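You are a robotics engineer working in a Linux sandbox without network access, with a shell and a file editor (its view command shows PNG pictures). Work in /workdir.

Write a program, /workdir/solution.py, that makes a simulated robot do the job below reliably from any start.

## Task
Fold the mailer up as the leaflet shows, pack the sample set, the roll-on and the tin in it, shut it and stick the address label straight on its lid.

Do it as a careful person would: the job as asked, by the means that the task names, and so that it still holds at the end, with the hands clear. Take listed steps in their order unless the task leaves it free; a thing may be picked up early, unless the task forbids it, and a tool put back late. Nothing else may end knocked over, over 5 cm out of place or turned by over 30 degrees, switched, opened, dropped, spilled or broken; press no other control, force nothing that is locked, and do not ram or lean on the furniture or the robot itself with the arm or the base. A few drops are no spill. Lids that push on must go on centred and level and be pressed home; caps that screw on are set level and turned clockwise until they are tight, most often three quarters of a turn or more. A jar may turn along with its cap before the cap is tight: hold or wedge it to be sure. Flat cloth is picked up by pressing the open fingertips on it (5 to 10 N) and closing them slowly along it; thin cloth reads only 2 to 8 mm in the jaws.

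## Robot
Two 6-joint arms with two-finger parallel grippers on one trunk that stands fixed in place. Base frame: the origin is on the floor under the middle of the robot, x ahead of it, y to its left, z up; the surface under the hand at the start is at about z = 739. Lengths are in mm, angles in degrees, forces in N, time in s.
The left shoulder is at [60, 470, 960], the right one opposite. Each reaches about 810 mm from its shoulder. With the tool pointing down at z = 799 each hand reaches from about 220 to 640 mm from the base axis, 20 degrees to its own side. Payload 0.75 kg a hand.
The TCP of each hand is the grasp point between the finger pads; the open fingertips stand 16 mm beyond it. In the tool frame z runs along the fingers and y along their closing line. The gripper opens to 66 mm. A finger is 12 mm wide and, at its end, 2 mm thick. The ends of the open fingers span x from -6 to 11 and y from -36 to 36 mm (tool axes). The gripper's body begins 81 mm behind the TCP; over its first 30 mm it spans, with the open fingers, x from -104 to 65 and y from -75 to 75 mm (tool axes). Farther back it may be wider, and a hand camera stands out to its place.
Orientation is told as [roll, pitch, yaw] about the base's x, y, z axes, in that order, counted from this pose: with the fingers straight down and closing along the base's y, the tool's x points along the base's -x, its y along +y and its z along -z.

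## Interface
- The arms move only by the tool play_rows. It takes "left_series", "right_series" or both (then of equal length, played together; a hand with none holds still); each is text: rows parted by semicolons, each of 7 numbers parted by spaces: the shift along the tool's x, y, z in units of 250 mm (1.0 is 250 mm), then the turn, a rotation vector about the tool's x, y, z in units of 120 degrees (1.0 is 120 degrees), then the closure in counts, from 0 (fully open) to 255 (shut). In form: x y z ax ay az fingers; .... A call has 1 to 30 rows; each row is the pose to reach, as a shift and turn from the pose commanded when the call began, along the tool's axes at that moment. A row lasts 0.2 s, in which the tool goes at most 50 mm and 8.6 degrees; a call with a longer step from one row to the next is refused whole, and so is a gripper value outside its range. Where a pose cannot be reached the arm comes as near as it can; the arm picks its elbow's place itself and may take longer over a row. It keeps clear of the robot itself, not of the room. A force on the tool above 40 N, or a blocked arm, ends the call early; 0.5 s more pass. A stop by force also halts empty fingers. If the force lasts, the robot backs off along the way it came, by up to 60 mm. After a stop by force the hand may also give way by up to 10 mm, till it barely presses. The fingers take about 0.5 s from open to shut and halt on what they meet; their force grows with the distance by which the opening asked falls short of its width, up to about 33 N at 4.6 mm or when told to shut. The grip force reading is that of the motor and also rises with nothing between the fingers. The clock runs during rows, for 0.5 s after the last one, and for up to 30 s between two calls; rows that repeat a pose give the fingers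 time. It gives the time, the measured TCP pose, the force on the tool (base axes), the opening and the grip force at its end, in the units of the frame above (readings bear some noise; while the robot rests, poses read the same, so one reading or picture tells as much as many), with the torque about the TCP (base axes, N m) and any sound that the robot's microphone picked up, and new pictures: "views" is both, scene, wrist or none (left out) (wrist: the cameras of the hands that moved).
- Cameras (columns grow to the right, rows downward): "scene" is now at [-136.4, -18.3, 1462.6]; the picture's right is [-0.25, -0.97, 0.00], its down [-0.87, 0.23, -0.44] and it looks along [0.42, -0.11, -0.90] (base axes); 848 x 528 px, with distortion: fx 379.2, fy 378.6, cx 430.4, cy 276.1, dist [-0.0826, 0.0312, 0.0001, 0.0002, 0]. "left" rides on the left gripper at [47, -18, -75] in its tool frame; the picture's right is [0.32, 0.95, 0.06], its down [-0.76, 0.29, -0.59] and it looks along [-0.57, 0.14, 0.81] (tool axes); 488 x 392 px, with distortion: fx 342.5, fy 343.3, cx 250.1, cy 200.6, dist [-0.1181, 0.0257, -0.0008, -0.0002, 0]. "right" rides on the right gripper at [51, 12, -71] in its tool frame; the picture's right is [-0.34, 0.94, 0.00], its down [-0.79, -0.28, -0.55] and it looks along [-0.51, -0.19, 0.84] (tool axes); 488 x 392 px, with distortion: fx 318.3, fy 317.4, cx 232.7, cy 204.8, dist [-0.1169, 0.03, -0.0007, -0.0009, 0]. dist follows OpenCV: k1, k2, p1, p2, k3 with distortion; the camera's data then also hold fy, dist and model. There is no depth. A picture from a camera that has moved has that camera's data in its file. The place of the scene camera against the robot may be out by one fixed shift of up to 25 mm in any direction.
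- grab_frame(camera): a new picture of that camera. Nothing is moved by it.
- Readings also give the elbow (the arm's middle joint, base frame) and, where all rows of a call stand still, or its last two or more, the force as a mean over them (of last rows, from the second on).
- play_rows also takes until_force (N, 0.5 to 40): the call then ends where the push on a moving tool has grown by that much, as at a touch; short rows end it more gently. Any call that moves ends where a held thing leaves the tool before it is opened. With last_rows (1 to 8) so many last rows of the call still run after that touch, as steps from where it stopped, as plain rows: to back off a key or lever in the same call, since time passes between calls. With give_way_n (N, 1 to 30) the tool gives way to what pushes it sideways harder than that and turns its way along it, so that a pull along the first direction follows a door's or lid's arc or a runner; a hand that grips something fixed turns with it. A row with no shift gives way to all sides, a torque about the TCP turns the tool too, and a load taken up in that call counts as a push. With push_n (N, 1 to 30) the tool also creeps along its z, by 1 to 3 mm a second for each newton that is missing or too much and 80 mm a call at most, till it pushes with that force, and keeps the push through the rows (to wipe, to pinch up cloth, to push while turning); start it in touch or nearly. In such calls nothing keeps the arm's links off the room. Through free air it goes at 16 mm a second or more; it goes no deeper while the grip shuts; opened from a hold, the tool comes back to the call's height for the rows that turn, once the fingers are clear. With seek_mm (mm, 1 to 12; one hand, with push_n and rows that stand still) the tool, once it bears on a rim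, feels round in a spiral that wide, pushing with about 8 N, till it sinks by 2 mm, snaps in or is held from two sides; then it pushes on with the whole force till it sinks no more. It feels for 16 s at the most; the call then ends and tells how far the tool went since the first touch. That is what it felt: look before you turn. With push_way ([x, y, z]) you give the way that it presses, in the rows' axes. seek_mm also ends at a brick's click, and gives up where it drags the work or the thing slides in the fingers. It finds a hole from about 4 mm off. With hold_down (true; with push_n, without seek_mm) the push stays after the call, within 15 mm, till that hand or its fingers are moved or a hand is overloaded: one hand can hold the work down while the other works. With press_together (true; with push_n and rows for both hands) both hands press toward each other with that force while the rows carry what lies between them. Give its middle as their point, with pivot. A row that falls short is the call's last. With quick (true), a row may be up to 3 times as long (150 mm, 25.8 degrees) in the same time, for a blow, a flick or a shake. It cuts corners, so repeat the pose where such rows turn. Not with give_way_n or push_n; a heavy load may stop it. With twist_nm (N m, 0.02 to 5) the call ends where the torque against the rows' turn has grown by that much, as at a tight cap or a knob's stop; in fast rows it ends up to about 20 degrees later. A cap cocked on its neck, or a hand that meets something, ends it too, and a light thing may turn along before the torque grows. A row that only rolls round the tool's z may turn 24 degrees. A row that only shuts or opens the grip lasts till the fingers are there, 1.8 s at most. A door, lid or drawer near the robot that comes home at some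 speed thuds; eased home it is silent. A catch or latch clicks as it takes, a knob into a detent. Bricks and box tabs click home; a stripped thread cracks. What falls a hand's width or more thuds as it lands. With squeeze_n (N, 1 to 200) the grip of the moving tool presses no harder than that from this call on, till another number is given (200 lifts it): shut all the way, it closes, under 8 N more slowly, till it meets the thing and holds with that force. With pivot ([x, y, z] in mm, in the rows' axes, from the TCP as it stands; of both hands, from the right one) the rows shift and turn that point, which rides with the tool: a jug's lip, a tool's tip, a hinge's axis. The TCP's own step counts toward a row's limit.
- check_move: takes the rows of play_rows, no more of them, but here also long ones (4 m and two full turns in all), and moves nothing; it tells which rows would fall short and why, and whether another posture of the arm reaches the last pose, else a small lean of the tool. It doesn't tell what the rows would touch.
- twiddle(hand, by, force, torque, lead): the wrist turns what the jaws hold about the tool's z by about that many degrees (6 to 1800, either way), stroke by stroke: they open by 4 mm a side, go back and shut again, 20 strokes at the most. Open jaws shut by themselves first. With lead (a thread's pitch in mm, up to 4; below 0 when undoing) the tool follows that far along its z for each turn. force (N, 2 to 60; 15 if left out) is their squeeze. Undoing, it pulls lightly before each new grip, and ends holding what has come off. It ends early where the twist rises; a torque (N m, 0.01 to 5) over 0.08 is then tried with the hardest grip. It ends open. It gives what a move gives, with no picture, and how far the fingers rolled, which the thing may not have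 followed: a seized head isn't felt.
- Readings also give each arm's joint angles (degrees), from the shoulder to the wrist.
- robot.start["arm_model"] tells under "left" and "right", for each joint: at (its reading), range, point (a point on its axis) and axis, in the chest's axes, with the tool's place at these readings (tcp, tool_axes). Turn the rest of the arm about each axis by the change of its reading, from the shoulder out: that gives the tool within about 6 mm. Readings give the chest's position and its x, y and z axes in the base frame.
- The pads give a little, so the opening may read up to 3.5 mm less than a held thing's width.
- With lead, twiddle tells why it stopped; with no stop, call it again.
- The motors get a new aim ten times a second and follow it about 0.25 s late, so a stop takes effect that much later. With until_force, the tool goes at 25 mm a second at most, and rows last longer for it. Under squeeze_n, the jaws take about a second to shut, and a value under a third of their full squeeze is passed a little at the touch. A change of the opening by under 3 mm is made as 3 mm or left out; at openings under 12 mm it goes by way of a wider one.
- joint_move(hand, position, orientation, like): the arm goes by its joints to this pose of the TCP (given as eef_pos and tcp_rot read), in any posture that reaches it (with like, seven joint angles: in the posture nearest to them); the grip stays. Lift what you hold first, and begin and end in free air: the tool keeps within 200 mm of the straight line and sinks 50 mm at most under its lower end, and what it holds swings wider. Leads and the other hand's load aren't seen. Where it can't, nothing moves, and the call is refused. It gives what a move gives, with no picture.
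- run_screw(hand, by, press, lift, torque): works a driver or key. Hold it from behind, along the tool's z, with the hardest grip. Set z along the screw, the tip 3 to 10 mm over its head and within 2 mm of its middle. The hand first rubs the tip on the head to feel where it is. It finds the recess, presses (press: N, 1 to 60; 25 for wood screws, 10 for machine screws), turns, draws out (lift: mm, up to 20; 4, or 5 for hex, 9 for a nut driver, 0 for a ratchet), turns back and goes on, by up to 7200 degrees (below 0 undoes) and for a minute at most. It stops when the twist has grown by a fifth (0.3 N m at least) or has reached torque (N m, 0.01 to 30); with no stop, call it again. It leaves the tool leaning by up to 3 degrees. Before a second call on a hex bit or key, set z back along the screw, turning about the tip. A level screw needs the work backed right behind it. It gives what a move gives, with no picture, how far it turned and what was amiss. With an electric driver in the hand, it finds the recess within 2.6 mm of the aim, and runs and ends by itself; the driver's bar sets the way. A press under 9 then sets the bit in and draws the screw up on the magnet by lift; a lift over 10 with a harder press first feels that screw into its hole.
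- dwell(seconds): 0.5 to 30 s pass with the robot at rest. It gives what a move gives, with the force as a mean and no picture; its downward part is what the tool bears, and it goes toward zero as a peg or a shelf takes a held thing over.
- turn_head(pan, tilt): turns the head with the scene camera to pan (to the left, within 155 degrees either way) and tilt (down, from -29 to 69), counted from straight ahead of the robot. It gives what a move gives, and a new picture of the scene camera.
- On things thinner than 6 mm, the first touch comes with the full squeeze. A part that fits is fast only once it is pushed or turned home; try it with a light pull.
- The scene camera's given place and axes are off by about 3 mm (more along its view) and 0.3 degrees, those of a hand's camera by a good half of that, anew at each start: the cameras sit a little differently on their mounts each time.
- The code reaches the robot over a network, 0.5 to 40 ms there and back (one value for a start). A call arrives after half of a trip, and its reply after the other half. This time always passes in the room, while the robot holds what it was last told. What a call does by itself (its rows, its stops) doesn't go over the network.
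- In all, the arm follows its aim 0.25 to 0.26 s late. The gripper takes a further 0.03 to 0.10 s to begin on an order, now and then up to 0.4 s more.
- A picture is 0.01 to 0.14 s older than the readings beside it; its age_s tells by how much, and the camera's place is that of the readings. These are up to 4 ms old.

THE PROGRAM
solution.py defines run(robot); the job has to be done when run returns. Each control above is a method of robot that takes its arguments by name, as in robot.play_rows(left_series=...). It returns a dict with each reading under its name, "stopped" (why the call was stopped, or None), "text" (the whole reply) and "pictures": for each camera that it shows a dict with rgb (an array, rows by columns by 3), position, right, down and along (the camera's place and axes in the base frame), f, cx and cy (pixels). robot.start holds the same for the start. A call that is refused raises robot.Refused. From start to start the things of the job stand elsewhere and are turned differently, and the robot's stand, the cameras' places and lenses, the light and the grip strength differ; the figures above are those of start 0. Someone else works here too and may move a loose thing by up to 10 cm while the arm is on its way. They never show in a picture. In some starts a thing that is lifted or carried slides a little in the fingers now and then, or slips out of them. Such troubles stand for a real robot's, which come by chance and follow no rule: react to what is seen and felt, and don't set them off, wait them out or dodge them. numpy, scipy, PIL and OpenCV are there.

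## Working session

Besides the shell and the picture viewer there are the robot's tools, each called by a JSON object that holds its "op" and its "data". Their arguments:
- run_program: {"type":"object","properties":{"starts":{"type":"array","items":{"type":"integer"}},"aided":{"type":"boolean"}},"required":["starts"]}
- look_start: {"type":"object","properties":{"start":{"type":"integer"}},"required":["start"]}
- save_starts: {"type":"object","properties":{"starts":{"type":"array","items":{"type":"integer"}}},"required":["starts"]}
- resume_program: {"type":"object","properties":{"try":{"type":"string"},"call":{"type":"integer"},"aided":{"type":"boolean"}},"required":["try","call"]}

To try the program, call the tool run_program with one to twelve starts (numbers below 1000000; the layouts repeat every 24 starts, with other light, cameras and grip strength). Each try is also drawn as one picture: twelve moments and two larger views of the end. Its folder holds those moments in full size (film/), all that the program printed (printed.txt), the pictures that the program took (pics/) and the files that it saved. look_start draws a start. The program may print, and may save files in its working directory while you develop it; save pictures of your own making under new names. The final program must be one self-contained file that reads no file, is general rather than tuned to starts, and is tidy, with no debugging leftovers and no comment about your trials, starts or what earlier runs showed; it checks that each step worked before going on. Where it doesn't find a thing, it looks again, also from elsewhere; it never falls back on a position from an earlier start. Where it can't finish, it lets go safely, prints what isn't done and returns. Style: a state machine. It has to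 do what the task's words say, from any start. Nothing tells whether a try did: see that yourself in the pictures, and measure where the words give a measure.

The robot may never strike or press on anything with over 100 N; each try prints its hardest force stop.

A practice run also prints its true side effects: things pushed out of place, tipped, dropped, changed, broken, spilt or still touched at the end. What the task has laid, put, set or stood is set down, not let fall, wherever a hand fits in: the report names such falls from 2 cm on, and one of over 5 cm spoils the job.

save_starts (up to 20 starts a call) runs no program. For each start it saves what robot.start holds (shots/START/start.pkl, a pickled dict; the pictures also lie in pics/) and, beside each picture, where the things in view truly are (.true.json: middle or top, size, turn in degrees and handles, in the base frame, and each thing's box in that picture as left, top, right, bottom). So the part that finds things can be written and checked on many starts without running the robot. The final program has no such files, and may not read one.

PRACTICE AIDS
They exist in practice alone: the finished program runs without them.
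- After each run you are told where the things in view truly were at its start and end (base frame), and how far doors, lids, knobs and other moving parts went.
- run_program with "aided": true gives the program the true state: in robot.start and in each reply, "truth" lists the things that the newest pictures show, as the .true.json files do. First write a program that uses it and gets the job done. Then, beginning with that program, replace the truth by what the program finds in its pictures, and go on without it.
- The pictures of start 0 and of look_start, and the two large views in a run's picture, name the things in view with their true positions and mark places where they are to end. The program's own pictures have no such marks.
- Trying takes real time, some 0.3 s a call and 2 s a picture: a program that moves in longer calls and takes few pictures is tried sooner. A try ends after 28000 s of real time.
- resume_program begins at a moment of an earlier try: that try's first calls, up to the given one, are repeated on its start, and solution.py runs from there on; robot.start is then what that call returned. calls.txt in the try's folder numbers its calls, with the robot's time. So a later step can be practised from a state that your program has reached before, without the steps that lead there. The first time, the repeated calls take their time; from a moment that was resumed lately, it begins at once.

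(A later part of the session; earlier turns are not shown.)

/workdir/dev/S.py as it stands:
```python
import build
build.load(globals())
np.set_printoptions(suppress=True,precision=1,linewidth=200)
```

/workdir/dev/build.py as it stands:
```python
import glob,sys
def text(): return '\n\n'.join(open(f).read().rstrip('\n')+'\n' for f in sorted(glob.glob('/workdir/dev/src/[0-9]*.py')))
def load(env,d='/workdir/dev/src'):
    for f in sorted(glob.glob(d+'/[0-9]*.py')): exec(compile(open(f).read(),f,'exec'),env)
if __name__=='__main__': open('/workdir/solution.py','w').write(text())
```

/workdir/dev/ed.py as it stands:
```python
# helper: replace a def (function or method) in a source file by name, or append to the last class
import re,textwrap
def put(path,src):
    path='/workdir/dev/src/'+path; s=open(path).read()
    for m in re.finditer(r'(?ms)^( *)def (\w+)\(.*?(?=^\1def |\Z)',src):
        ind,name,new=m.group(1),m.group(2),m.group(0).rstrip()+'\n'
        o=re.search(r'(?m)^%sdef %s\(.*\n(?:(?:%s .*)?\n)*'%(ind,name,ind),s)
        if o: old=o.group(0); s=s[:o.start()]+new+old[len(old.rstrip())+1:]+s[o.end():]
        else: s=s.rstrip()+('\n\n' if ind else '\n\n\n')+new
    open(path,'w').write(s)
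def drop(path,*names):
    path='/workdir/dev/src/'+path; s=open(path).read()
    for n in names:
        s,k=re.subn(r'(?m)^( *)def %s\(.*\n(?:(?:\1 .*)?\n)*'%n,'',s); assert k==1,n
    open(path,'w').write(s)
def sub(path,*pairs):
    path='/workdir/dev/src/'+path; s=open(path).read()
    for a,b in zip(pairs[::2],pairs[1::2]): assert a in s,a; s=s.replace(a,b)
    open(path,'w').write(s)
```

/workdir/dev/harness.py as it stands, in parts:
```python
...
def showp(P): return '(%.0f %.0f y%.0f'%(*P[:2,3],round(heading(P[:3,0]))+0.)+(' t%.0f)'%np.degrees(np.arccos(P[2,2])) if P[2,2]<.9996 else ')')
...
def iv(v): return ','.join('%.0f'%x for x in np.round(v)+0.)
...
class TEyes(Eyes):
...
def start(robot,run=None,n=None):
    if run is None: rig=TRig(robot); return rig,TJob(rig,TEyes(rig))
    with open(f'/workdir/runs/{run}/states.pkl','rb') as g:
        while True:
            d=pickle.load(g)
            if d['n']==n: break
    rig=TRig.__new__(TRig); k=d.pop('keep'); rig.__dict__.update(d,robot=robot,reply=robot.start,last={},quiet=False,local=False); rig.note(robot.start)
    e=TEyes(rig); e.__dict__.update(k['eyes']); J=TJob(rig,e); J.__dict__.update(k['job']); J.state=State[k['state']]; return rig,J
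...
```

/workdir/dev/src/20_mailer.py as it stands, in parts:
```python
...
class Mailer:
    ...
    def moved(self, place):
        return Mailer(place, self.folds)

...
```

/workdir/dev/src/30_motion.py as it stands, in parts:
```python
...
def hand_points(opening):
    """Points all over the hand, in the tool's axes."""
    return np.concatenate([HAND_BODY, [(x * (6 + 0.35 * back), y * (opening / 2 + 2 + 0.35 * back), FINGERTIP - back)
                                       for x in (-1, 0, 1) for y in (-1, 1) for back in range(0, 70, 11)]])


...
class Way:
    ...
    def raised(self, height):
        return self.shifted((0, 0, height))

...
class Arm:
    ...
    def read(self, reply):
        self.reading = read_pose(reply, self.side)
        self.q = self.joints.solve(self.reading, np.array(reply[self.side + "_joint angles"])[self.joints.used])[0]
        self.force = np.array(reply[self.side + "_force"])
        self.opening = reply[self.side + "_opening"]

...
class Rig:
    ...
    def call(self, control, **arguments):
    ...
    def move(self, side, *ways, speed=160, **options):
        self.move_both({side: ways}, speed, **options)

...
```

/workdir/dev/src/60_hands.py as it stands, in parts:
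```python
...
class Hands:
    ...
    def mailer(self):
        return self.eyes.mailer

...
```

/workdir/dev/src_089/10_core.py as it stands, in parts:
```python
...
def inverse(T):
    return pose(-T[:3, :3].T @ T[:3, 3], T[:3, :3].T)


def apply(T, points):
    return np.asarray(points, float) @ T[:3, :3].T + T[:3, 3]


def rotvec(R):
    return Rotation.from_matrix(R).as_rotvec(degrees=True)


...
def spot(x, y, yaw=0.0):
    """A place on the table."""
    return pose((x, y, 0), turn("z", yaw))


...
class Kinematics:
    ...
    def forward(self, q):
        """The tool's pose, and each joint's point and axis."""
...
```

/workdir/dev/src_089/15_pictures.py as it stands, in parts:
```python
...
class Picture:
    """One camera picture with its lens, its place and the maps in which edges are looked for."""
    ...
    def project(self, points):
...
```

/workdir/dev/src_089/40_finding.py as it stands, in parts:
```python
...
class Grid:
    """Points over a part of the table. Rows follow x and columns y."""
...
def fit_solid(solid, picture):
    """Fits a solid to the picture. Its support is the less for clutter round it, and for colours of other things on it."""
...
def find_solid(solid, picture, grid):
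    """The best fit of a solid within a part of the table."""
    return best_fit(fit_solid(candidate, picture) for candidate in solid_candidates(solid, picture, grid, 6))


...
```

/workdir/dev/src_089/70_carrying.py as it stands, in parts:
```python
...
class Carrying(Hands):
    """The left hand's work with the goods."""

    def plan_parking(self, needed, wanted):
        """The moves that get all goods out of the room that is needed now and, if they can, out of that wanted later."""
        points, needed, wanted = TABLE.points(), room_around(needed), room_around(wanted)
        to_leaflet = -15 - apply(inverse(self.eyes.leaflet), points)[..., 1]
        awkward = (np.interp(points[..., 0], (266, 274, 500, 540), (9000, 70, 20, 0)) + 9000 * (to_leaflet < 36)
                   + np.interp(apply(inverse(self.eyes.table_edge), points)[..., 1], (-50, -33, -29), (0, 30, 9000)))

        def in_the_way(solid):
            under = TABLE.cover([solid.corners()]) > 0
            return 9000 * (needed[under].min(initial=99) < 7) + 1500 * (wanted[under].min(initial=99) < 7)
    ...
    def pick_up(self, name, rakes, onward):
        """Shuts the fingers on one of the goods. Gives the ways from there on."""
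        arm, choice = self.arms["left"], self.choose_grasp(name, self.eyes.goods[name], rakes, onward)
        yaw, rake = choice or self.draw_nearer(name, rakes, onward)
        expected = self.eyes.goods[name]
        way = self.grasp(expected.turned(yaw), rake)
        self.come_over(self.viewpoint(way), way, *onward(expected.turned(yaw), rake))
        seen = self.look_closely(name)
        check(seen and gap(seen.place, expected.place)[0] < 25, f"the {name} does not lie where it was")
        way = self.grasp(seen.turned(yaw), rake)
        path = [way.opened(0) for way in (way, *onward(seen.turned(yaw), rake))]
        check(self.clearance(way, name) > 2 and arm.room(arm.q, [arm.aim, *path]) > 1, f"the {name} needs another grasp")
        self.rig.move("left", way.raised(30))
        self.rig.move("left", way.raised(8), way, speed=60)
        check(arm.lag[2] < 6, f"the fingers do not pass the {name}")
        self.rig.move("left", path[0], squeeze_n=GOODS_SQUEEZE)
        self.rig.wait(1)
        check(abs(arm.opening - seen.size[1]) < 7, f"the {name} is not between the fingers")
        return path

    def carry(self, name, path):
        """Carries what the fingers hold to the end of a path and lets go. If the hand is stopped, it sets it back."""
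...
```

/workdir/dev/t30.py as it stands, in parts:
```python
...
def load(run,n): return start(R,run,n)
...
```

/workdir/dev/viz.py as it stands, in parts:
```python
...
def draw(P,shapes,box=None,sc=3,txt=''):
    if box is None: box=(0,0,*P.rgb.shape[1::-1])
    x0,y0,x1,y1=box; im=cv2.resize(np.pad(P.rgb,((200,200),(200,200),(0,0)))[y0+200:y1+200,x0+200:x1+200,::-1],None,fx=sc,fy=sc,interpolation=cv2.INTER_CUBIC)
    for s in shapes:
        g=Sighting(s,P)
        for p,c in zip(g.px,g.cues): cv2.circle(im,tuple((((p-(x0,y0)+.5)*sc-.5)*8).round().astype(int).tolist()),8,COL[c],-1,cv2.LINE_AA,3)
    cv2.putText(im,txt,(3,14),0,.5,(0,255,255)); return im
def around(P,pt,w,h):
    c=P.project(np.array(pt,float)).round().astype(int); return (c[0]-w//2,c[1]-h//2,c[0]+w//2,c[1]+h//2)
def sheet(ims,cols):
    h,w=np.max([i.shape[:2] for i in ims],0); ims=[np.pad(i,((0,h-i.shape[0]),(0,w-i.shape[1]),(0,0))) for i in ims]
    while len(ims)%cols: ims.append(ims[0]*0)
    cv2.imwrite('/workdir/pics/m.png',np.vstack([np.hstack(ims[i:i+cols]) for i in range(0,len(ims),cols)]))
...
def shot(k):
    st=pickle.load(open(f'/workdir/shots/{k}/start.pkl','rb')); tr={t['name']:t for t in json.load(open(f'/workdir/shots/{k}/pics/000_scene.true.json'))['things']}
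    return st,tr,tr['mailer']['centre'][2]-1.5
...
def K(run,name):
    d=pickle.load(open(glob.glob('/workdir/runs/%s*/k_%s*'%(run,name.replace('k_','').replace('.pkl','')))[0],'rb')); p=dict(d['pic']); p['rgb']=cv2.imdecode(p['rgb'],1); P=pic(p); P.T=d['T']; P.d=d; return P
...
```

```bash
cd /workdir/dev; ./show 091_start138 536 552 150 | grep -v " q \|release\|recover" | cut -c1-110; sed -n 1,60p viz.py; sed -n 1,175p src/40_finding.py
```

```text
## 536 894s PACK 
# 537 put_in_place:199 (379 -6 y0) lwt:94 liw:86 rwt:94 riw:86 ERR 0,-1,0 lwt-8 liw+8 rwt-8 riw+8
# 538_scene roll-on (514 227 y125) ERR 0,0,0
  540 898s come_over:120  [L lag -1,-2,1 F -8,5,-1 o66]
# 542_left roll-on (513 229 y125) ERR -1,1,0
  543 900s pick_up:183  [L lag 1,0,2 F 8,-4,-3 o44]
  544 901s pick_up:184  [L lag -2,1,-1 F -4,3,3 o44]
  545 903s pick_up:186 roll(516,229,8 y-54 t0) [L lag 1,2,-1 F -2,2,4 o27]
  546 904s pick_up:187 
  547 905s carry:197 roll(517,226,40 y-54 t1) [L lag 3,0,3 F 2,-2,-3 o27]
  548 907s carry:197 roll(513,226,136 y-55 t1) [L lag -1,-1,3 F 3,-1,-3 o27]
  549 909s carry:197 roll(329,214,134 y-54 t0) [L lag 0,1,2 F 5,-4,-1 o27]
  550 912s carry:197 roll(327,214,132 y-117 t0) [L lag 0,0,0 F 4,-4,-2 o27]
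  551 914s carry:197 roll(326,214,132 y-180 t1) [L lag 0,-1,-1 F 2,-4,-2 o27]
  552 917s carry:197 roll(369,-6,110 y-180 t1) [L lag -2,-1,0 F -4,8,0 o27]
from S import *
import pickle,json,glob
COL={1:(0,255,0),2:(0,255,255),3:(255,128,0),4:(255,0,255),5:(0,0,255),6:(0,0,255),7:(0,255,255),8:(0,255,0),9:(0,255,0)}
def pic(d):
    P=Picture(d); P.rgb=np.array(d['rgb']); return P
def draw(P,shapes,box=None,sc=3,txt=''):
    if box is None: box=(0,0,*P.rgb.shape[1::-1])
    x0,y0,x1,y1=box; im=cv2.resize(np.pad(P.rgb,((200,200),(200,200),(0,0)))[y0+200:y1+200,x0+200:x1+200,::-1],None,fx=sc,fy=sc,interpolation=cv2.INTER_CUBIC)
    for s in shapes:
        g=Sighting(s,P)
        for p,c in zip(g.px,g.cues): cv2.circle(im,tuple((((p-(x0,y0)+.5)*sc-.5)*8).round().astype(int).tolist()),8,COL[c],-1,cv2.LINE_AA,3)
    cv2.putText(im,txt,(3,14),0,.5,(0,255,255)); return im
def around(P,pt,w,h):
    c=P.project(np.array(pt,float)).round().astype(int); return (c[0]-w//2,c[1]-h//2,c[0]+w//2,c[1]+h//2)
def sheet(ims,cols):
    h,w=np.max([i.shape[:2] for i in ims],0); ims=[np.pad(i,((0,h-i.shape[0]),(0,w-i.shape[1]),(0,0))) for i in ims]
    while len(ims)%cols: ims.append(ims[0]*0)
    cv2.imwrite('/workdir/pics/m.png',np.vstack([np.hstack(ims[i:i+cols]) for i in range(0,len(ims),cols)]))
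def true_mailer(truth,tz):
    m=truth['mailer']; return Mailer(spot(*m['centre'][:2],m['yaw']+90)).folded({n[7:]:t['now'] for n,t in truth.items() if 'now' in t and n[7:] in PANELS})
def kload(run,n,cam='scene'):
    d=pickle.load(open(glob.glob('/workdir/runs/%03d_*/k_%03d_%s.pkl'%(run,n,cam))[0],'rb')); return pic(d['pic']),d
def shot(k):
    st=pickle.load(open(f'/workdir/shots/{k}/start.pkl','rb')); tr={t['name']:t for t in json.load(open(f'/workdir/shots/{k}/pics/000_scene.true.json'))['things']}
    return st,tr,tr['mailer']['centre'][2]-1.5
SHOTS=list(range(36))
def K(run,name):
    d=pickle.load(open(glob.glob('/workdir/runs/%s*/k_%s*'%(run,name.replace('k_','').replace('.pkl','')))[0],'rb')); p=dict(d['pic']); p['rgb']=cv2.imdecode(p['rgb'],1); P=pic(p); P.T=d['T']; P.d=d; return P
def observations(run):
    out=[]
    with open(glob.glob('/workdir/runs/%s*/obs.pkl'%run)[0],'rb') as g:
        while True:
            try: out.append(dict(pickle.load(g),run=run))
            except EOFError: return out
def OB(run,n):
    o=next(o for o in observations(run) if o['n']==n); return load_obs(o)
def load_obs(o):
    prior=Mailer(*o['prior']); T=Mailer(*o['true']); T=Mailer(spot(*T.place[:2,3],heading(T.place[:3,0])),{n:T.folds[n] if n in o['fresh'] else prior.folds[n] for n in PANELS})
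    return [K(o['run'],i) for i in o['ids']],prior,T,o
def view(P,M,txt='',w=400):
    if P.d['cam']=='scene': return draw(P,[M],around(P,apply(M.place,(20,0,50)),240,192),w/240,txt)
    return draw(P,[M],sc=w/488,txt=txt)
# ---------------------------------------------------------------- finding things in pictures

class Grid:
    """Points over a part of the table. Rows follow x and columns y."""

    def __init__(self, low, high, step):
        self.low, self.step = vec(*low), step
        self.xy = np.stack(np.meshgrid(*(np.arange(a, b, step) for a, b in zip(low, high)), indexing="ij"), -1)

    def points(self, z=0.0):
        return np.insert(self.xy.astype(float), 2, z, -1)

    def cover(self, polygons):
        mask = np.zeros(self.xy.shape[:2], np.uint8)
        for corners in polygons:
            cells = ((np.asarray(corners)[:, :2] - self.low) / self.step)[:, ::-1]
            cv2.fillConvexPoly(mask, cv2.convexHull(np.clip(cells, -9999, 9999).round().astype(np.int32)), 1)
        return mask


def rectangle(length, width):
    return np.array([(1, 1), (-1, 1), (-1, -1), (1, -1)]) * (length / 2, width / 2)


@dataclass
class Solid:
    """A flat-topped thing: a box, a round tin, or the label on its feeder."""

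    size: np.ndarray
    height: float
    rim: Cue
    foot: Cue = Cue.HIDDEN
    round: bool = False
    place: np.ndarray = field(default_factory=lambda: np.eye(4))

    @property
    def outline(self):
        if self.round:
            return self.size[0] / 2 * np.array([(cos(angle), sin(angle)) for angle in range(0, 360, 10)])
        return rectangle(*self.size)

    def corners(self, z=0.0):
        return apply(self.place, np.insert(self.outline, 2, z, 1))

    def edges(self):
        """Marks along the top's outline, then along the foot's."""
        first = self.corners()
        second = np.roll(first, -1, 0)
        count = 36 // len(first)
        foot = np.concatenate([first + (second - first) * (i + 1) / (count + 1) for i in range(count)])
        along = np.tile((second - first) / np.linalg.norm(second - first, axis=1, keepdims=True), (2 * count, 1))
        return np.concatenate([foot + (0, 0, self.height), foot]), along, np.cross(along, (0, 0, 1))

    def seen_in(self, picture):
        points, _, outward = self.edges()
        near = np.sum((picture.eye - points) * outward, 1) > 0.1 * np.linalg.norm(picture.eye - points, axis=1)
        top = np.arange(len(points)) < len(points) / 2
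        return np.zeros_like(points), np.where(top, np.where(near & bool(self.foot), Cue.BRIGHT, self.rim), np.where(near, self.foot, Cue.HIDDEN))

    def moved(self, place):
        return replace(self, place=place)

    def turned(self, degrees):
        return self.moved(self.place @ spot(0, 0, degrees))

    def varied(self, change):
        return replace(self, place=self.place @ spot(*change[:3]), size=self.size + change[3:5], height=self.height + change[5])


GOODS = {
    "sample set": Solid(vec(85, 52), 16, Cue.SHADE, Cue.DARK),
    "roll-on": Solid(vec(91, 30), 16, Cue.PALE, Cue.GREEN),
    "tin": Solid(vec(49, 49), 16, Cue.BRIGHT, round=True),
}
LABEL = Solid(vec(80, 56), 75.5, Cue.PAPER)
LABEL_GRIP = 29


def solid_candidates(solid, picture, middles, count):
    """The places on a grid at which the picture shows most of the solid's outline."""
    margin = math.ceil(np.linalg.norm(solid.size) / 2 / middles.step)
    grid = Grid(middles.low - margin * middles.step, middles.xy[-1, -1] + (margin + 0.5) * middles.step, middles.step)
    toward_eye = picture.eye[:2] - grid.xy
    levels = [(grid.points(z), cue) for z, cue in ((solid.height, solid.rim), (0, solid.foot)) if cue]
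    levels = [(picture.project(points), [picture.project(points + step) for step in grid.step * np.eye(3)[:2]], cue) for points, cue in levels]
    shown = []
    for angle in range(0, 360, 15):
        responses = [picture.response(cue, px, (by_x - px) * cos(angle) + (by_y - px) * sin(angle)) for px, (by_x, by_y), cue in levels]
        response = np.where(toward_eye @ (cos(angle), sin(angle)) > 0, responses[-1], responses[0])
        shown.append(np.clip(response, -0.5, 1))
    rows, columns = middles.xy.shape[:2]
    yaws = [0] if solid.round else range(-90, 90, 5)
    scores = np.zeros((len(yaws), rows, columns), np.float32)
    for score, yaw in zip(scores, yaws):
        points, _, outward = solid.moved(spot(0, 0, yaw)).edges()
        for (i, j), direction in zip((points[points[:, 2] == 0, :2] / grid.step).round().astype(int) + margin, outward):
            score += shown[round(heading(direction) / 15) % len(shown)][i:i + rows, j:j + columns]
    best, candidates = scores.max(0), []
    for _ in range(count):
        cell = np.unravel_index(best.argmax(), best.shape)
        candidates.append(solid.moved(spot(*middles.xy[cell], yaws[scores[(slice(None), *cell)].argmax()])))
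        best[np.linalg.norm(middles.xy - middles.xy[cell], axis=-1) < min(15, rows * middles.step / 8)] = 0
    return candidates


def fit_solid(solid, picture):
    """Fits a solid to the picture. Its support is the less for clutter round it, and for colours of other things on it."""
    pixel = np.linalg.norm(solid.place[:3, 3] - picture.eye) / picture.K[0, 0]
    reaches = [max(2, round(millimetres / pixel)) for millimetres in (5, 4, 2.5, 2)]
    fit = fit_edges(solid.varied, [5, 5, 5, *(0.03 * solid.size), 0.5], [picture], reaches)
    points, _, outward = fit.shape.edges()
    outermost = (np.sum((picture.eye - points) * outward, 1) > 0) == (np.arange(len(points)) >= len(points) / 2)
    around = picture.project(points + outward * (4 + 2 * pixel))[outermost]
    within = picture.project(points - outward * (1 + pixel))[outermost]
    foreign = picture.card | (picture.green > 0.12 * picture.level) & (solid.foot != Cue.GREEN)
    clutter, stain = np.mean(picture.at(picture.busy, around)), np.mean(picture.at(foreign, within) - picture.at(foreign, around))
    rim = points[:len(points) // 2]
    card = np.mean([picture.at(picture.card, picture.project(rim + share * (rim.mean(0) - rim))) for share in (0.25, 0.6)])
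    likelihood = (1 - 0.5 * clutter) * np.interp(stain, (0.15, 0.5), (1, 0.7)) * np.interp(card, (0.4, 0.6), (1, 0.6))
    return replace(fit, support=fit.support * likelihood)


def best_fit(fits):
    return max(fits, key=lambda fit: fit.support)


def find_solid(solid, picture, grid):
    """The best fit of a solid within a part of the table."""
    return best_fit(fit_solid(candidate, picture) for candidate in solid_candidates(solid, picture, grid, 6))


def fit_held_label(label, pinch, picture):
    """Fits the label's shift, turn, droop and height against the place where it is pinched."""
    def build(change):
        droop = pose((0, 0, change[4]), turn("y", 6 + change[3]))
        return replace(label, height=0, place=pinch @ spot(*change[:3]) @ droop @ spot(LABEL_GRIP, 0))

    def fitted(guess):
        fit = fit_edges(lambda change: build(guess + change), [5, 5, 6, 3, 1.5], [picture], (14, 10, 6, 4, 3))
        return replace(fit, values=guess + fit.values)

    guesses = [vec(0, shift, yaw, 0, 0) for shift in (0, -8, 8) for yaw in (0, -12, 12, -24, 24)]
    return best_fit(map(fitted, guesses))


def match_outline(mailer, picture, yaws, reach):
    """Shifts and turns the mailer over the table till it best covers the card in the picture."""
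    span, step = 440, 4
    middle = apply(mailer.place, (110, 0, 0))[:2]
    points = Grid(middle - span - reach, middle + span + reach - 1, step).points()
    px = picture.project(points)
    near = (picture.eye[2] / np.linalg.norm(points - picture.eye, axis=-1)) ** 2 * ((points - picture.eye) @ picture.T[:3, 2] > 20)
    votes = np.float32(picture.at(picture.votes, px) * (1 - picture.at(picture.dark, px)) * picture.holds(px) * near)
    matches = []
    for yaw in yaws:
        turned = mailer.moved(mailer.place @ spot(0, 0, yaw))
        shadows = [picture.eye + (corners - picture.eye) * picture.eye[2] / np.maximum(picture.eye[2] - corners[:, 2:], 1)
                   for corners in turned.corners()]
        cover = np.float32(Grid(middle - span, middle + span - 1, step).cover(shadows))
        _, score, _, cell = cv2.minMaxLoc(cv2.matchTemplate(votes, cover, cv2.TM_CCORR))
        matches.append((score, turned.moved(spot(*(vec(*cell)[::-1] * step - reach)) @ turned.place)))
    return max(matches, key=lambda match: match[0])[1]


def find_line(picture, middle, direction, length, offsets):
    """The clearest straight edge on the table near this direction, as a frame whose x runs along it, and its clarity."""
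    lines = []
    for yaw in np.arange(direction - 10, direction + 10, 0.25):
        frame = spot(*middle, yaw)
        points = apply(frame, Grid((-length / 2, offsets[0]), (length / 2, offsets[1]), 2).points())
        px = picture.project(points)
        response = picture.response(Cue.BRIGHT, px, picture.project(points + 3 * frame[:3, 1]) - px)
        response = np.clip(response, -0.3, 0.3) * (picture.at(picture.blocked | picture.card, px) == 0)
        clarity = np.mean([np.abs(part.mean(0)) for part in np.array_split(response, 8)], 0)
        lines.append((frame @ spot(0, offsets[0] + 2 * clarity.argmax()), clarity.max()))
```

```bash
cd /workdir/dev; cat > t82.py <<'EOF'
from viz import *
ims=[]
for n in ('509_left','520_left','531_left','542_left'):
    P=K('091_start138',n); d=P.d; t=d['truth']['roll-on']; T=replace(GOODS['roll-on'],place=spot(*apply(d['W'],t['centre'])[:2],t['yaw']))
    a=fit_solid(T,P); m=T.place[:2,3]; b=find_solid(T,P,Grid(m-40,m+41,2))
    print(n,t['size'],*['%s %.2f %s h%.1f'%((f.shape.place-T.place)[:2,3],f.support,f.shape.size,f.shape.height) for f in (a,b)])
    if n in('520_left','542_left'): box=around(P,(*m,8),220,170); ims+=[draw(P,[],box,2),draw(P,[b.shape],box,2)]
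sheet(ims,2)
EOF
python3 t82.py
```

```text
509_left [84.0, 28.0, 15.0] [6.5 1.1] 0.48 [90.6 29.9] h16.0 [7.8 1.6] 0.70 [91.2 27.9] h15.9
520_left [84.0, 28.0, 15.0] [-2.4 -5.1] 0.19 [90.6 29.9] h16.0 [ 5.8 11.6] 0.74 [90.8 27.8] h15.9
531_left [84.0, 28.0, 15.0] [-2.3 -4.5] 0.17 [90.7 29.9] h16.0 [11.4  5.3] 0.71 [91.2 27.7] h15.9
542_left [84.0, 28.0, 15.0] [-0.6  0.8] 0.97 [83.2 28. ] h15.8 [ 1.6 -2.5] 0.73 [91. 28.] h15.9
```

View /workdir/pics/m.png

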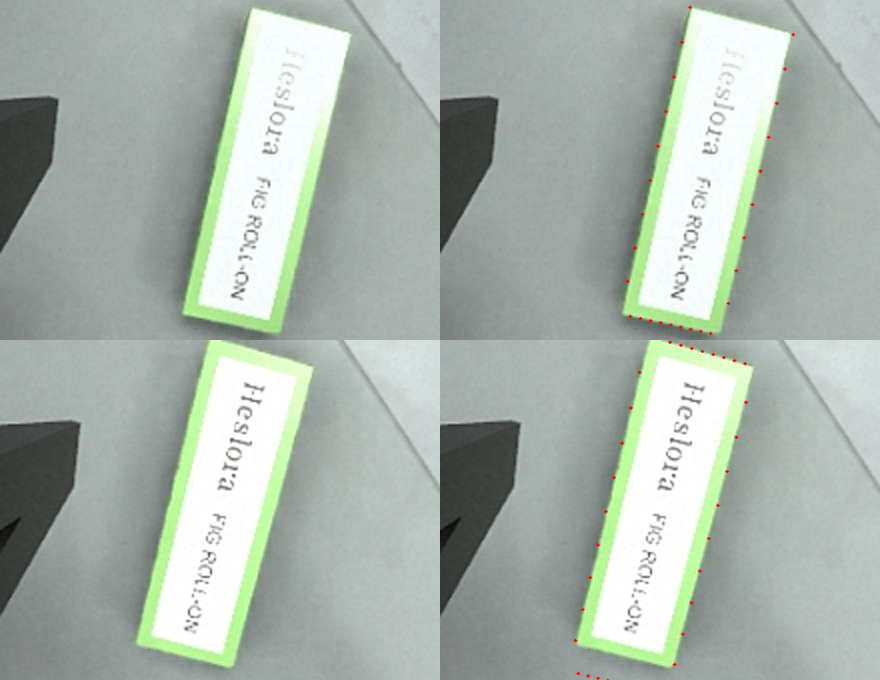

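```bash
cd /workdir/dev; cat > t83.py <<'EOF'
from harness import *
import glob,re
def states(run):
    with open(run+'/states.pkl','rb') as g:
        try:
            while True: yield pickle.load(g)
        except EOFError: pass
for d in states('../runs/091_start138'):
    if d['n'] in (509,511,520,522,531,533,542,544): print(d['n'],iv(d['arms']['left'].q))
print(d['arms']['left'].offsets,d['arms']['left'].joints.range.T)
R=[]
for run in glob.glob('../runs/0[6-9]*'):
    try: t=open(run+'/out.txt',errors='ignore').read()
    except: continue
    E={int(m[1]):(float(m[3]),float(m[4]),m[2]) for m in re.finditer(r'# (\d+)_left (\S+).* ERR (-?\d+),(-?\d+),.*\n.*pick_up',t)}
    if E and int(run[8:11])>=66:
        for d in states(run):
            if d['n'] in E: R.append((np.hypot(*E[d['n']][:2]),run[8:],d['n'],E[d['n']][2],d['arms']['left'].q))
R.sort(key=lambda r:-r[0]); print(len(R),np.percentile([r[0] for r in R],[50,90,97]))
for r in R[:8]: print('%.0f'%r[0],*r[1:4],iv(r[4]))
Q=np.array([r[4] for r in R]); e=np.array([r[0] for r in R])
for lo,hi in ((-99,0),(0,15),(15,30),(30,99)): m=(Q[:,4]>lo)&(Q[:,4]<=hi); print(lo,hi,m.sum(),e[m].mean() if m.any() else '')
EOF
python3 t83.py
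```

```text
509 35,65,29,-14,107,-23
511 31,56,59,-9,75,-21
520 34,66,26,-14,110,-24
522 31,56,59,-9,76,-21
531 33,66,25,-14,110,-23
533 31,57,57,-9,76,-21
542 32,54,48,-11,94,-22
544 31,52,68,-7,65,-22
[-1.  -0.2 -0.7  2.7  4.1 -0.4] [[-175. -104.    2. -175. -105. -175.]
 [ 175.   70.  178.  175.  126.  175.]]
233 [1.  2.8 5.2]
13 091_start138 531 roll-on 33,66,25,-14,110,-23
11 075_start18 514 roll-on 34,65,28,-13,109,-23
11 091_start138 520 roll-on 34,66,26,-14,110,-24
9 075_start18 485 tin 27,62,33,23,89,71
7 091_start138 509 roll-on 35,65,29,-14,107,-23
7 075_start18 97 roll-on 39,62,31,6,92,47
7 075_start18 456 sample 20,35,86,22,35,128
5 075_start18 120 sample 40,25,107,18,71,31
-99 0 0 
0 15 9 1.256348421040585
15 30 22 1.508372276893296
30 99 179 1.4223150618689944
```

```bash
cd /workdir/dev; cat >> t83.py <<'EOF'
print('----')
for r in sorted(R,key=lambda r:r[4][2])[:22]: print('%.0f'%r[0],*r[1:4],iv(r[4]),end=' | ')
print()
for r in R:
    if r[1] in('075_start18','091_start138'): print('%.0f'%r[0],*r[1:4],iv(r[4]),end=' | ')
for run in ('075_start18','091_start138'):
    *_,d=states('../runs/'+run); a=d['arms']['left']; print('\n',run,a.offsets,a.footing[:3,3],rotvec(a.footing[:3,:3]),(inverse(a.mount)@a.camera)[:3,3],rotvec((inverse(a.mount)@a.camera)[:3,:3]))
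EOF
python3 t83.py | sed -n '/----/,$p'; grep -h sights ../runs/075_start18/out.txt ../runs/091_start138/out.txt; sed -n 222,314p src/40_finding.py
```

```text
----
13 091_start138 531 roll-on 33,66,25,-14,110,-23 | 1 073_start22 120 sample 40,65,25,7,100,43 | 11 091_start138 520 roll-on 34,66,26,-14,110,-24 | 3 088_start235 98 roll-on 29,65,27,15,109,35 | 3 073_start19 83 roll-on 29,65,28,15,108,34 | 3 075_start19 83 roll-on 29,65,28,15,108,34 | 11 075_start18 514 roll-on 34,65,28,-13,109,-23 | 0 091_start135 541 roll-on 33,65,28,-24,101,-59 | 1 079_start94 137 sample 40,63,28,7,98,41 | 0 073_start22 455 tin 23,64,29,24,98,68 | 7 091_start138 509 roll-on 35,65,29,-14,107,-23 | 2 079_start84 552 roll-on 33,64,30,-15,110,-29 | 7 075_start18 97 roll-on 39,62,31,6,92,47 | 9 075_start18 485 tin 27,62,33,23,89,71 | 1 091_start137 493 roll-on 32,60,35,-6,106,-21 | 1 088_start102 459 sample 31,61,35,-16,109,-25 | 1 091_start138 102 roll-on 40,59,36,6,89,49 | 1 073_start12 603 roll-on 36,60,38,-26,97,-59 | 1 066_start51 93 roll-on 48,60,38,-35,81,-85 | 1 079_start86 497 roll-on 33,60,39,-23,91,-67 | 1 088_start226 431 sample 26,60,39,-10,106,-28 | 0 091_start135 96 roll-on 39,57,40,-2,80,11 | 
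13 091_start138 531 roll-on 33,66,25,-14,110,-23 | 11 075_start18 514 roll-on 34,65,28,-13,109,-23 | 11 091_start138 520 roll-on 34,66,26,-14,110,-24 | 9 075_start18 485 tin 27,62,33,23,89,71 | 7 091_start138 509 roll-on 35,65,29,-14,107,-23 | 7 075_start18 97 roll-on 39,62,31,6,92,47 | 7 075_start18 456 sample 20,35,86,22,35,128 | 5 075_start18 120 sample 40,25,107,18,71,31 | 4 075_start18 143 tin 37,48,63,15,37,145 | 1 091_start138 437 sample 20,36,86,21,35,130 | 1 091_start138 542 roll-on 32,54,48,-11,94,-22 | 1 091_start138 102 roll-on 40,59,36,6,89,49 | 0 091_start138 125 sample 40,25,106,18,71,32 | 0 091_start138 480 tin 36,47,66,18,35,143 | # sights left 8
# sights right 11
# sights left 11
# sights right 11
    outline = np.array([marks, marks + along])[:, np.isinf(blank.first_hit(picture.eye, marks + 4 * outward))]

    def match(T):
        points = T[:2, 3] - rays @ T[:2, :3].T * (T[2, 3] / (rays @ T[2, :3]))[:, None]
        first, second = picture.project(apply(given @ inverse(T), outline))
        sector = (np.degrees(np.arctan2(*(second - first).T[::-1])) / 30 + 3).round() % 12
        return (votes @ map_coordinates(cover, ((points - grid.low) / grid.step).T, order=0)
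                + 3 * map_coordinates(evidence, [sector, *first.T[::-1]], order=0).sum())

    swings = np.array(list(itertools.product(steps(-10, 10, 1.25), steps(-10, 10, 1.25), steps(-9, 9, 3))))
    aims = [given @ wrist @ pose(axes=from_rotvec(swing)) @ inverse(wrist) for swing in swings]
    scores = vec(*map(match, aims))
    for _ in range(4):
        yield aims[scores.argmax()]
        scores[np.linalg.norm((swings - swings[scores.argmax()]) / (3, 3, 7), axis=1) < 1] = -np.inf


def fit_camera(picture, blank, spread, reaches):
    """Puts the picture's camera where the blank shows it to be. A seventh value of the spread lets the blank turn."""
    given = picture.T
    fit = fit_edges(lambda change: blank.moved(given @ inverse(nudged(given, change)) @ blank.place @ spot(0, 0, sum(change[6:]))),
                    spread, [picture], reaches)
    picture.T = nudged(given, fit.values)
    return fit


def locate_camera(picture, blank):
    """Where the blank shows a hand's camera to be, and the fit that says so."""
    found = []
    for aim in likely_aims(picture, blank):
        picture.T = aim
        for reaches in ((20, 14, 10, 6), (5, 4, 3)):
            fit = fit_camera(picture, blank, [20, 20, 20, 4, 4, 4], reaches)
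        found.append((picture.T, fit))
        if fit.support > 0.55:
            break
    return max(found, key=lambda option: option[1].support)


def calibrate(arm, sights):
    """Corrects the arm's model by where its camera was seen to be. Sights that disagree with the others are left out."""
    spread = np.r_[[2.0] * 6, 15, 15, 15, 0.15, 0.15, 0.3, 1.5, 1.5, 2, 0.2, 0.2, 0.2]
    floor = np.diag([0.3, 0.3, 0.3, 0.1, 0.1, 0.1]) ** 2
    sights = [(q, seen, np.linalg.cholesky(np.linalg.inv(2 * np.linalg.inv(information + 1e-4 * np.eye(6)) + floor)).T)
              for q, seen, information in sights]

    def misfit(q, seen, weight):
        error = inverse(seen) @ arm.pose_at(q) @ arm.camera
        return weight @ np.r_[error[:3, 3], rotvec(error[:3, :3])]

    def misfits(correction):
        arm.correct(correction)
        return np.concatenate([misfit(*sight) for sight in sights] + [correction / spread])

    while len(sights) >= 5:
        arm.correct(least_squares(misfits, NO_CORRECTION, loss="soft_l1", f_scale=2, x_scale=spread).x)
        discord = [np.linalg.norm(misfit(*sight)) for sight in sights]
        if max(discord) < 6:
            arm.aim = Way(arm.pose, arm.aim.opening)
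            return
        del sights[np.argmax(discord)]
    arm.correct(NO_CORRECTION)
    raise Trouble(f"the {arm.side} camera's views of the blank do not agree")


def track_mailer(mailer, pictures, loose):
    """The fit of the mailer to the pictures, the last of which is the scene camera's. The loose folds may be at any angle."""
    def settled(guess):
        fit = fit_mailer(guess, pictures)
        guess = fit.shape
        for name in loose:
            guess = sweep_fold(guess, pictures, name)
        return fit_mailer(guess, pictures, loose, (3, 2, 2)) if loose else fit

    fit = settled(mailer)
    elsewhere = match_outline(fit.shape, pictures[-1], range(-45, 46, 3), 160)
    if np.any(np.greater(gap(elsewhere.place, fit.shape.place), (6, 4))):
        fit = max(fit, settled(fit_mailer(mailer.moved(elsewhere.place), pictures[-1:]).shape), key=lambda fit: likeness(fit.shape, pictures, 1.5))
    return fit


def coverage(mailer, picture):
    """Grows with the card in the picture that the mailer covers, and falls with all else that it covers."""
    step = max(2, round(6 * picture.K[0, 0] / np.linalg.norm(picture.eye - mailer.place[:3, 3])))
    px = step * np.argwhere(picture.blocked[::step, ::step] == 0)[:, ::-1]
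    outline = picture.project(mailer.edges()[0])
    px = px[np.all((px > outline.min(0)) & (px < outline.max(0)), 1)]
    covered = np.isfinite(mailer.first_hit(picture.eye, apply(picture.T, picture.rays(px)))) if len(px) else []
    return np.sum(picture.at(picture.votes, px[covered]))


def likeness(mailer, pictures, slack):
    return agreement(mailer, pictures, slack) + 0.2 * sum(coverage(mailer, picture) for picture in pictures)Traceback (most recent call last):
  File "/workdir/dev/t83.py", line 29, in <module>
    *_,d=states('../runs/'+run); a=d['arms']['left']; print('\n',run,a.offsets,a.footing[:3,3],rotvec(a.footing[:3,:3]),(inverse(a.mount)@a.camera)[:3,3],rotvec((inverse(a.mount)@a.camera)[:3,:3]))
                                                                                                                                 ^^^^^^^
AttributeError: 'Arm' object has no attribute 'mount'
```

```bash
cd /workdir/dev; cat > t84.py <<'EOF'
from harness import *
from viz import *
def states(run):
    with open(run+'/states.pkl','rb') as g:
        try:
            while True: yield pickle.load(g)
        except EOFError: pass
D={d['n']:d for d in states('../runs/091_start138')}
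for n in (507,508,509,518,519,520,529,530,531,542):
    a=D[n]['arms']['left']; print(n,a.q,a.reading[:3,3],'%.1f %.1f'%gap(a.joints.forward(a.q)[0],a.reading),a.force,end=' ')
    if n in (509,520,531,542):
        P=K('091_start138','%d_left'%n); p=dict(P.d['pic']); p['rgb']=P.rgb; print('cam %.1f %.1f'%gap(Picture(p).T,a.reading@a.mount),p.get('age_s'),end='')
    print()
e=D[520]['keep']['eyes']; print(showp(e['leaflet']))
a=D[520]['arms']['left']; pts=apply(a.pose,hand_points(66)); print(pts.min(0),pts.max(0),pts[pts[:,0].argmax()])
P=K('091_start138','516_scene'); im=draw(P,[],(150,0,600,330),2)
for p in P.project(pts[::5]): cv2.circle(im,tuple(((p-(150,0))*2).astype(int).tolist()),1,(0,0,255),-1)
sheet([im],1)
EOF
python3 t84.py
```

```text
507 [ 34.5  64.8  29.1 -13.7 107.7 -23.1] [516.2 210.9 833.2] 0.0 0.0 [-3.7  2.1  1.5] 
508 [ 34.5  64.6  29.5 -13.6 107.4 -23. ] [516.3 210.6 833. ] 0.0 0.0 [-1.8  0.4  0. ] 
509 [ 34.5  64.6  29.5 -13.6 107.4 -23. ] [516.3 210.6 833. ] 0.0 0.0 [-1.8  0.4  0. ] cam 0.6 0.1 0.041
518 [ 33.6  66.2  25.9 -13.7 109.4 -23.8] [522.2 216.6 835.1] 0.0 0.0 [-9.2  5.4  0.1] 
519 [ 33.7  66.4  25.6 -13.7 109.5 -23.7] [522.2 216.1 834.8] 0.0 0.0 [-8.2  6.3  0.9] 
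520 [ 33.7  66.4  25.6 -13.7 109.5 -23.7] [522.2 216.1 834.8] 0.0 0.0 [-8.2  6.3  0.9] cam 0.2 0.0 0.022
529 [ 33.3  66.5  25.  -13.6 109.8 -23.4] [524.  218.3 835.9] 0.0 0.0 [-8.9  6.6  1.5] 
530 [ 33.3  66.5  25.1 -13.5 109.7 -23.4] [524.2 218.2 836. ] 0.0 0.0 [-9.7  5.5  1.4] 
531 [ 33.3  66.5  25.1 -13.5 109.7 -23.4] [524.2 218.2 836. ] 0.0 0.0 [-9.7  5.5  1.4] cam 0.3 0.1 0.033
542 [ 31.9  54.2  47.6 -11.2  93.9 -22.3] [520.3 229.4 836.8] 0.0 0.0 [-9.5  4.9  0. ] cam 0.4 0.1 0.041
(629 -106 y-96)
[471.6  75.3  90.1] [636.9 263.3 317.1] [636.9 102.  174.4]
```

View /workdir/pics/m.png

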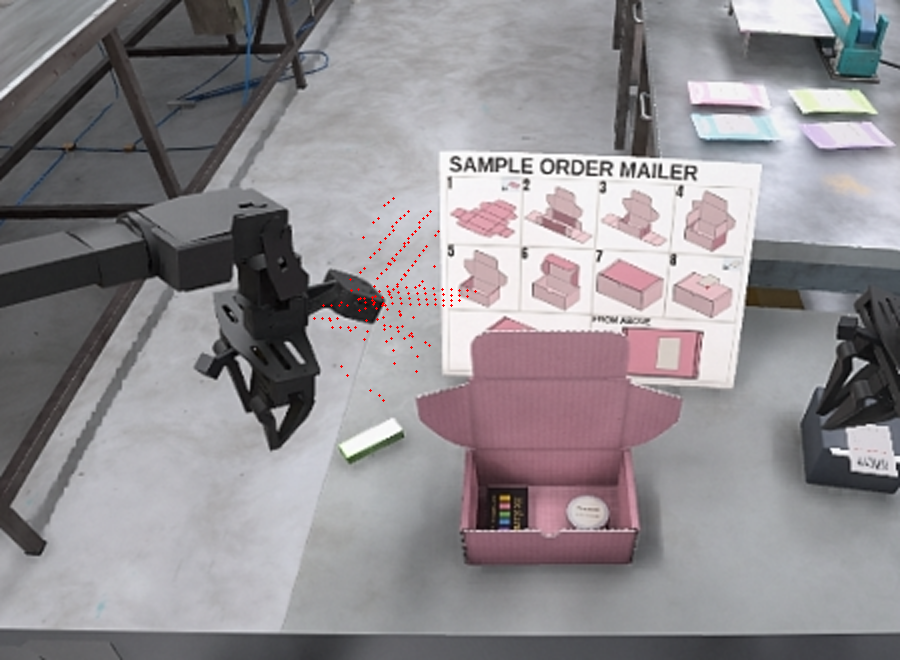

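```bash
cd /workdir/dev; cat > e_.py <<'EOF'
from ed import *
sub('70_carrying.py','''    """The left hand's work with the goods."""
''','''    """The left hand's work with the goods."""

    missed_grasps = 0
''','''        """Shuts the fingers on one of the goods. Gives the ways from there on."""
''','''        """Shuts the fingers on one of the goods, after a miss at another rake. Gives the ways from there on."""
        rakes = np.roll(rakes, -self.missed_grasps)
''','''        self.rig.move("left", way.raised(30))
        self.rig.move("left", way.raised(8), way, speed=60)
''','''        self.missed_grasps += 1
        self.rig.move("left", way.raised(30))
        self.rig.move("left", way.raised(8), way, speed=60)
''','''is not between the fingers")
        return path
''','''is not between the fingers")
        self.missed_grasps = 0
        return path
''')
EOF
python3 e_.py
cat > exp.py <<'EOF'
import S,viz; S.TRIES=4; TEyes.cheat=False
rig,J=start(robot)
k=int(np.argmin([np.linalg.norm(np.subtract(viz.shot(i)[1]['mailer']['centre'][:2],rig.truth['mailer']['centre'][:2]))+abs(viz.shot(i)[1]['mailer']['yaw']-rig.truth['mailer']['yaw'])*3 for i in range(24)])); print('layout',k)
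F=J.folding; f=F.tuck_in; todo=[k%2]
def g():
    if todo and todo.pop():
        print('\n## forced'); ob=J.eyes.observe
        def o(*a): ob(*a); J.eyes.mailer=J.eyes.mailer.moved(J.eyes.mailer.place@spot(-16,0))
        J.eyes.observe=o
        try: f()
        finally: del J.eyes.observe
        return
    rig.split=3*(k%4==0)
    try: f()
    finally: rig.split=0
F.tuck_in=g
J.run(); print('\nEND',J.state)
EOF
python3 -c "import S"; sed -n 280,400p src/70_carrying.py
```

```text
class Labelling(Hands):
    """Takes the label off its feeder and sticks it on the lid."""

    lean = None
    laid = False

    def laying(self, u, z, opening=0.0):
        return self.tip((LABEL_SPOT[0] + u, LABEL_SPOT[1], z), attitude(-90, 62, 180), opening)

    def dabbing(self, u):
        return self.tip((LABEL_SPOT[0] + u, LABEL_SPOT[1], LID_HEIGHT + 1), attitude(-90, 30, 90))

    def inspect_label(self):
        """Looks at the label in the right hand with the left hand's camera. Gives how it is shifted and turned in the fingers."""
        arm = self.arms["right"]
        pinch = arm.pose @ pose((0, 0, FINGERTIP), attitude(-90, 90, 180).T)
        fit = fit_held_label(self.eyes.label, pinch, self.eyes.picture("left"))
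        if fit.support < 0.5:
            arm.hold = None
            raise Trouble("the label is not in the fingers")
        return spot(*fit.values[:3])

    def peeling(self, lean):
        """The ways that come under the label's free end, bend it up till it is pinched, and draw it off."""
        axes, label, bent = attitude(-90, lean, 180), self.eyes.label, np.interp(lean, (15, 65), (74, 18))

        def lifting(bend, gap=0.0):
            edge = vec(LABEL_FREE_END * (1 - cos(bend)) - LABEL.size[0] / 2, 0, label.height + LABEL_FREE_END * sin(bend))
            opening = np.interp(bent - bend, (0, 18, 58), (0, 24, 50))
            return fingertip_at(edge + axes @ (0, -gap, LABEL.size[0] / 2 - LABEL_GRIP), axes, opening, -1).carried(label.place)

        under, shut = lifting(0, 8), lifting(bent)
        away = [shut.shifted(label.place[:3, :3] @ shift) for shift in ((-10, 0, 2), (-20, 0, 16), (-26, 0, 66))]
        return [shut.withdrawn(40).raised(30).opened(FULL_OPENING), under.withdrawn(25), under], [*map(lifting, steps(0, bent, 6)), shut], away

    def pinch(self):
        """Pinches the label's free end. The hand lies as flat as the robot's deck and the arm's reach allow."""
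        def suits(lean):
            ways = sum(self.peeling(lean), [])
            ways.insert(0, self.station("right", ways[0]))
            return min(map(self.clearance, ways)) > 0 and arm.can_follow(ways) and arm.keeps_wrist_bent(ways)

        arm = self.arms["right"]
        self.lean = next(filter(suits, PEELING_LEANS), None)
        check(self.lean, "the label is out of reach")
        near, pinch, away = self.peeling(self.lean)
        self.prepare("right", *near, *pinch, *away)
        self.rig.move("right", near[0])
        seen = self.eyes.search_near(self.eyes.label, self.eyes.picture("right"), 30)
        check(seen, "the label is no longer where it was")
        self.eyes.label = self.eyes.label.moved(blend(self.eyes.label.place, seen.place, 0.5))
        near, pinch, _ = self.peeling(self.lean)
        self.rig.move("right", *near[1:], speed=80)
        try:
            self.rig.move("right", *pinch, speed=30)
        finally:
            arm.hold = Hold.LABEL if arm.opening < 5 else None
        check(arm.hold, "the fingers have not shut on the label")

    def peel(self):
        self.rig.move("right", *self.peeling(self.lean)[-1], speed=30)

    def stick(self):
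        """The right hand lays the label on the lid, and lets go once the left hand has pressed the far end on."""
        arm, keys = self.arms["right"], ((-20, 150), (-20, 128), (-20, 115), (-23, 98), (-26, 88), (-28, 79))
        down = [self.laying(*key) for key in keys]
        self.prepare("left", self.dabbing(25).withdrawn(105), self.dabbing(25))
        self.rig.move("left", self.dabbing(25).withdrawn(105))
        self.eyes.observe("left")
        if arm.room(arm.q, [arm.aim, *down]) < 2:
            self.rig.swing("right", [self.station("right", down[0]), *down])
        self.rig.move("right", *(self.laying(*key) for key in keys[:2]))
        pinch = self.mailer.place @ spot(LABEL_SPOT[0] - LABEL_GRIP, LABEL_SPOT[1])
        correction = pinch @ inverse(self.inspect_label()) @ inverse(pinch)

        def laying(*key):
            return self.laying(*key).carried(correction)

        self.rig.move("right", *(laying(*key) for key in keys[1:]), speed=30)
        self.dab(25)
        self.rig.move("right", laying(-28, 80, 6), laying(-28, 82, 14), laying(-28, 82, 14))
        arm.hold, self.laid = None, True
        self.rig.move("right", laying(-45, 82, 14), speed=20)
        self.leave("right", laying(-45, 150, 14))
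        self.rig.move("left", self.arms["left"].aim.raised(12))

    def smooth(self):
        """Presses the laid label on along its length. Gives where it lies on the mailer."""
        above = Way(self.dabbing(0).pose @ pose((32, 0, -120)))
        if gap(self.arms["left"].pose, self.dabbing(0).pose)[0] > 50:
            self.prepare("left", above, self.dabbing(0))
            self.rig.move("left", above)
        for u in (0, -27):
            self.dab(u)
            self.rig.move("left", self.dabbing(u).raised(12))
        self.rig.move("left", above)
        self.eyes.observe("left", "lid")
        expected = replace(self.eyes.label, place=self.mailer.place @ spot(*LABEL_SPOT), height=LID_HEIGHT)
        seen = self.eyes.search_near(expected, self.eyes.picture("left"), 40)
        self.leave("left", above)
        seen = seen or self.eyes.search_near(expected, self.eyes.picture("scene"), 40)
        check(seen, "the label is not seen on the lid")
        return inverse(self.mailer.place) @ seen.place

    def dab(self, u):
        way = self.dabbing(u)
        self.rig.move("left", way.raised(11), way.raised(3), way, way.pushing((0, 0, -5)), speed=80)
```

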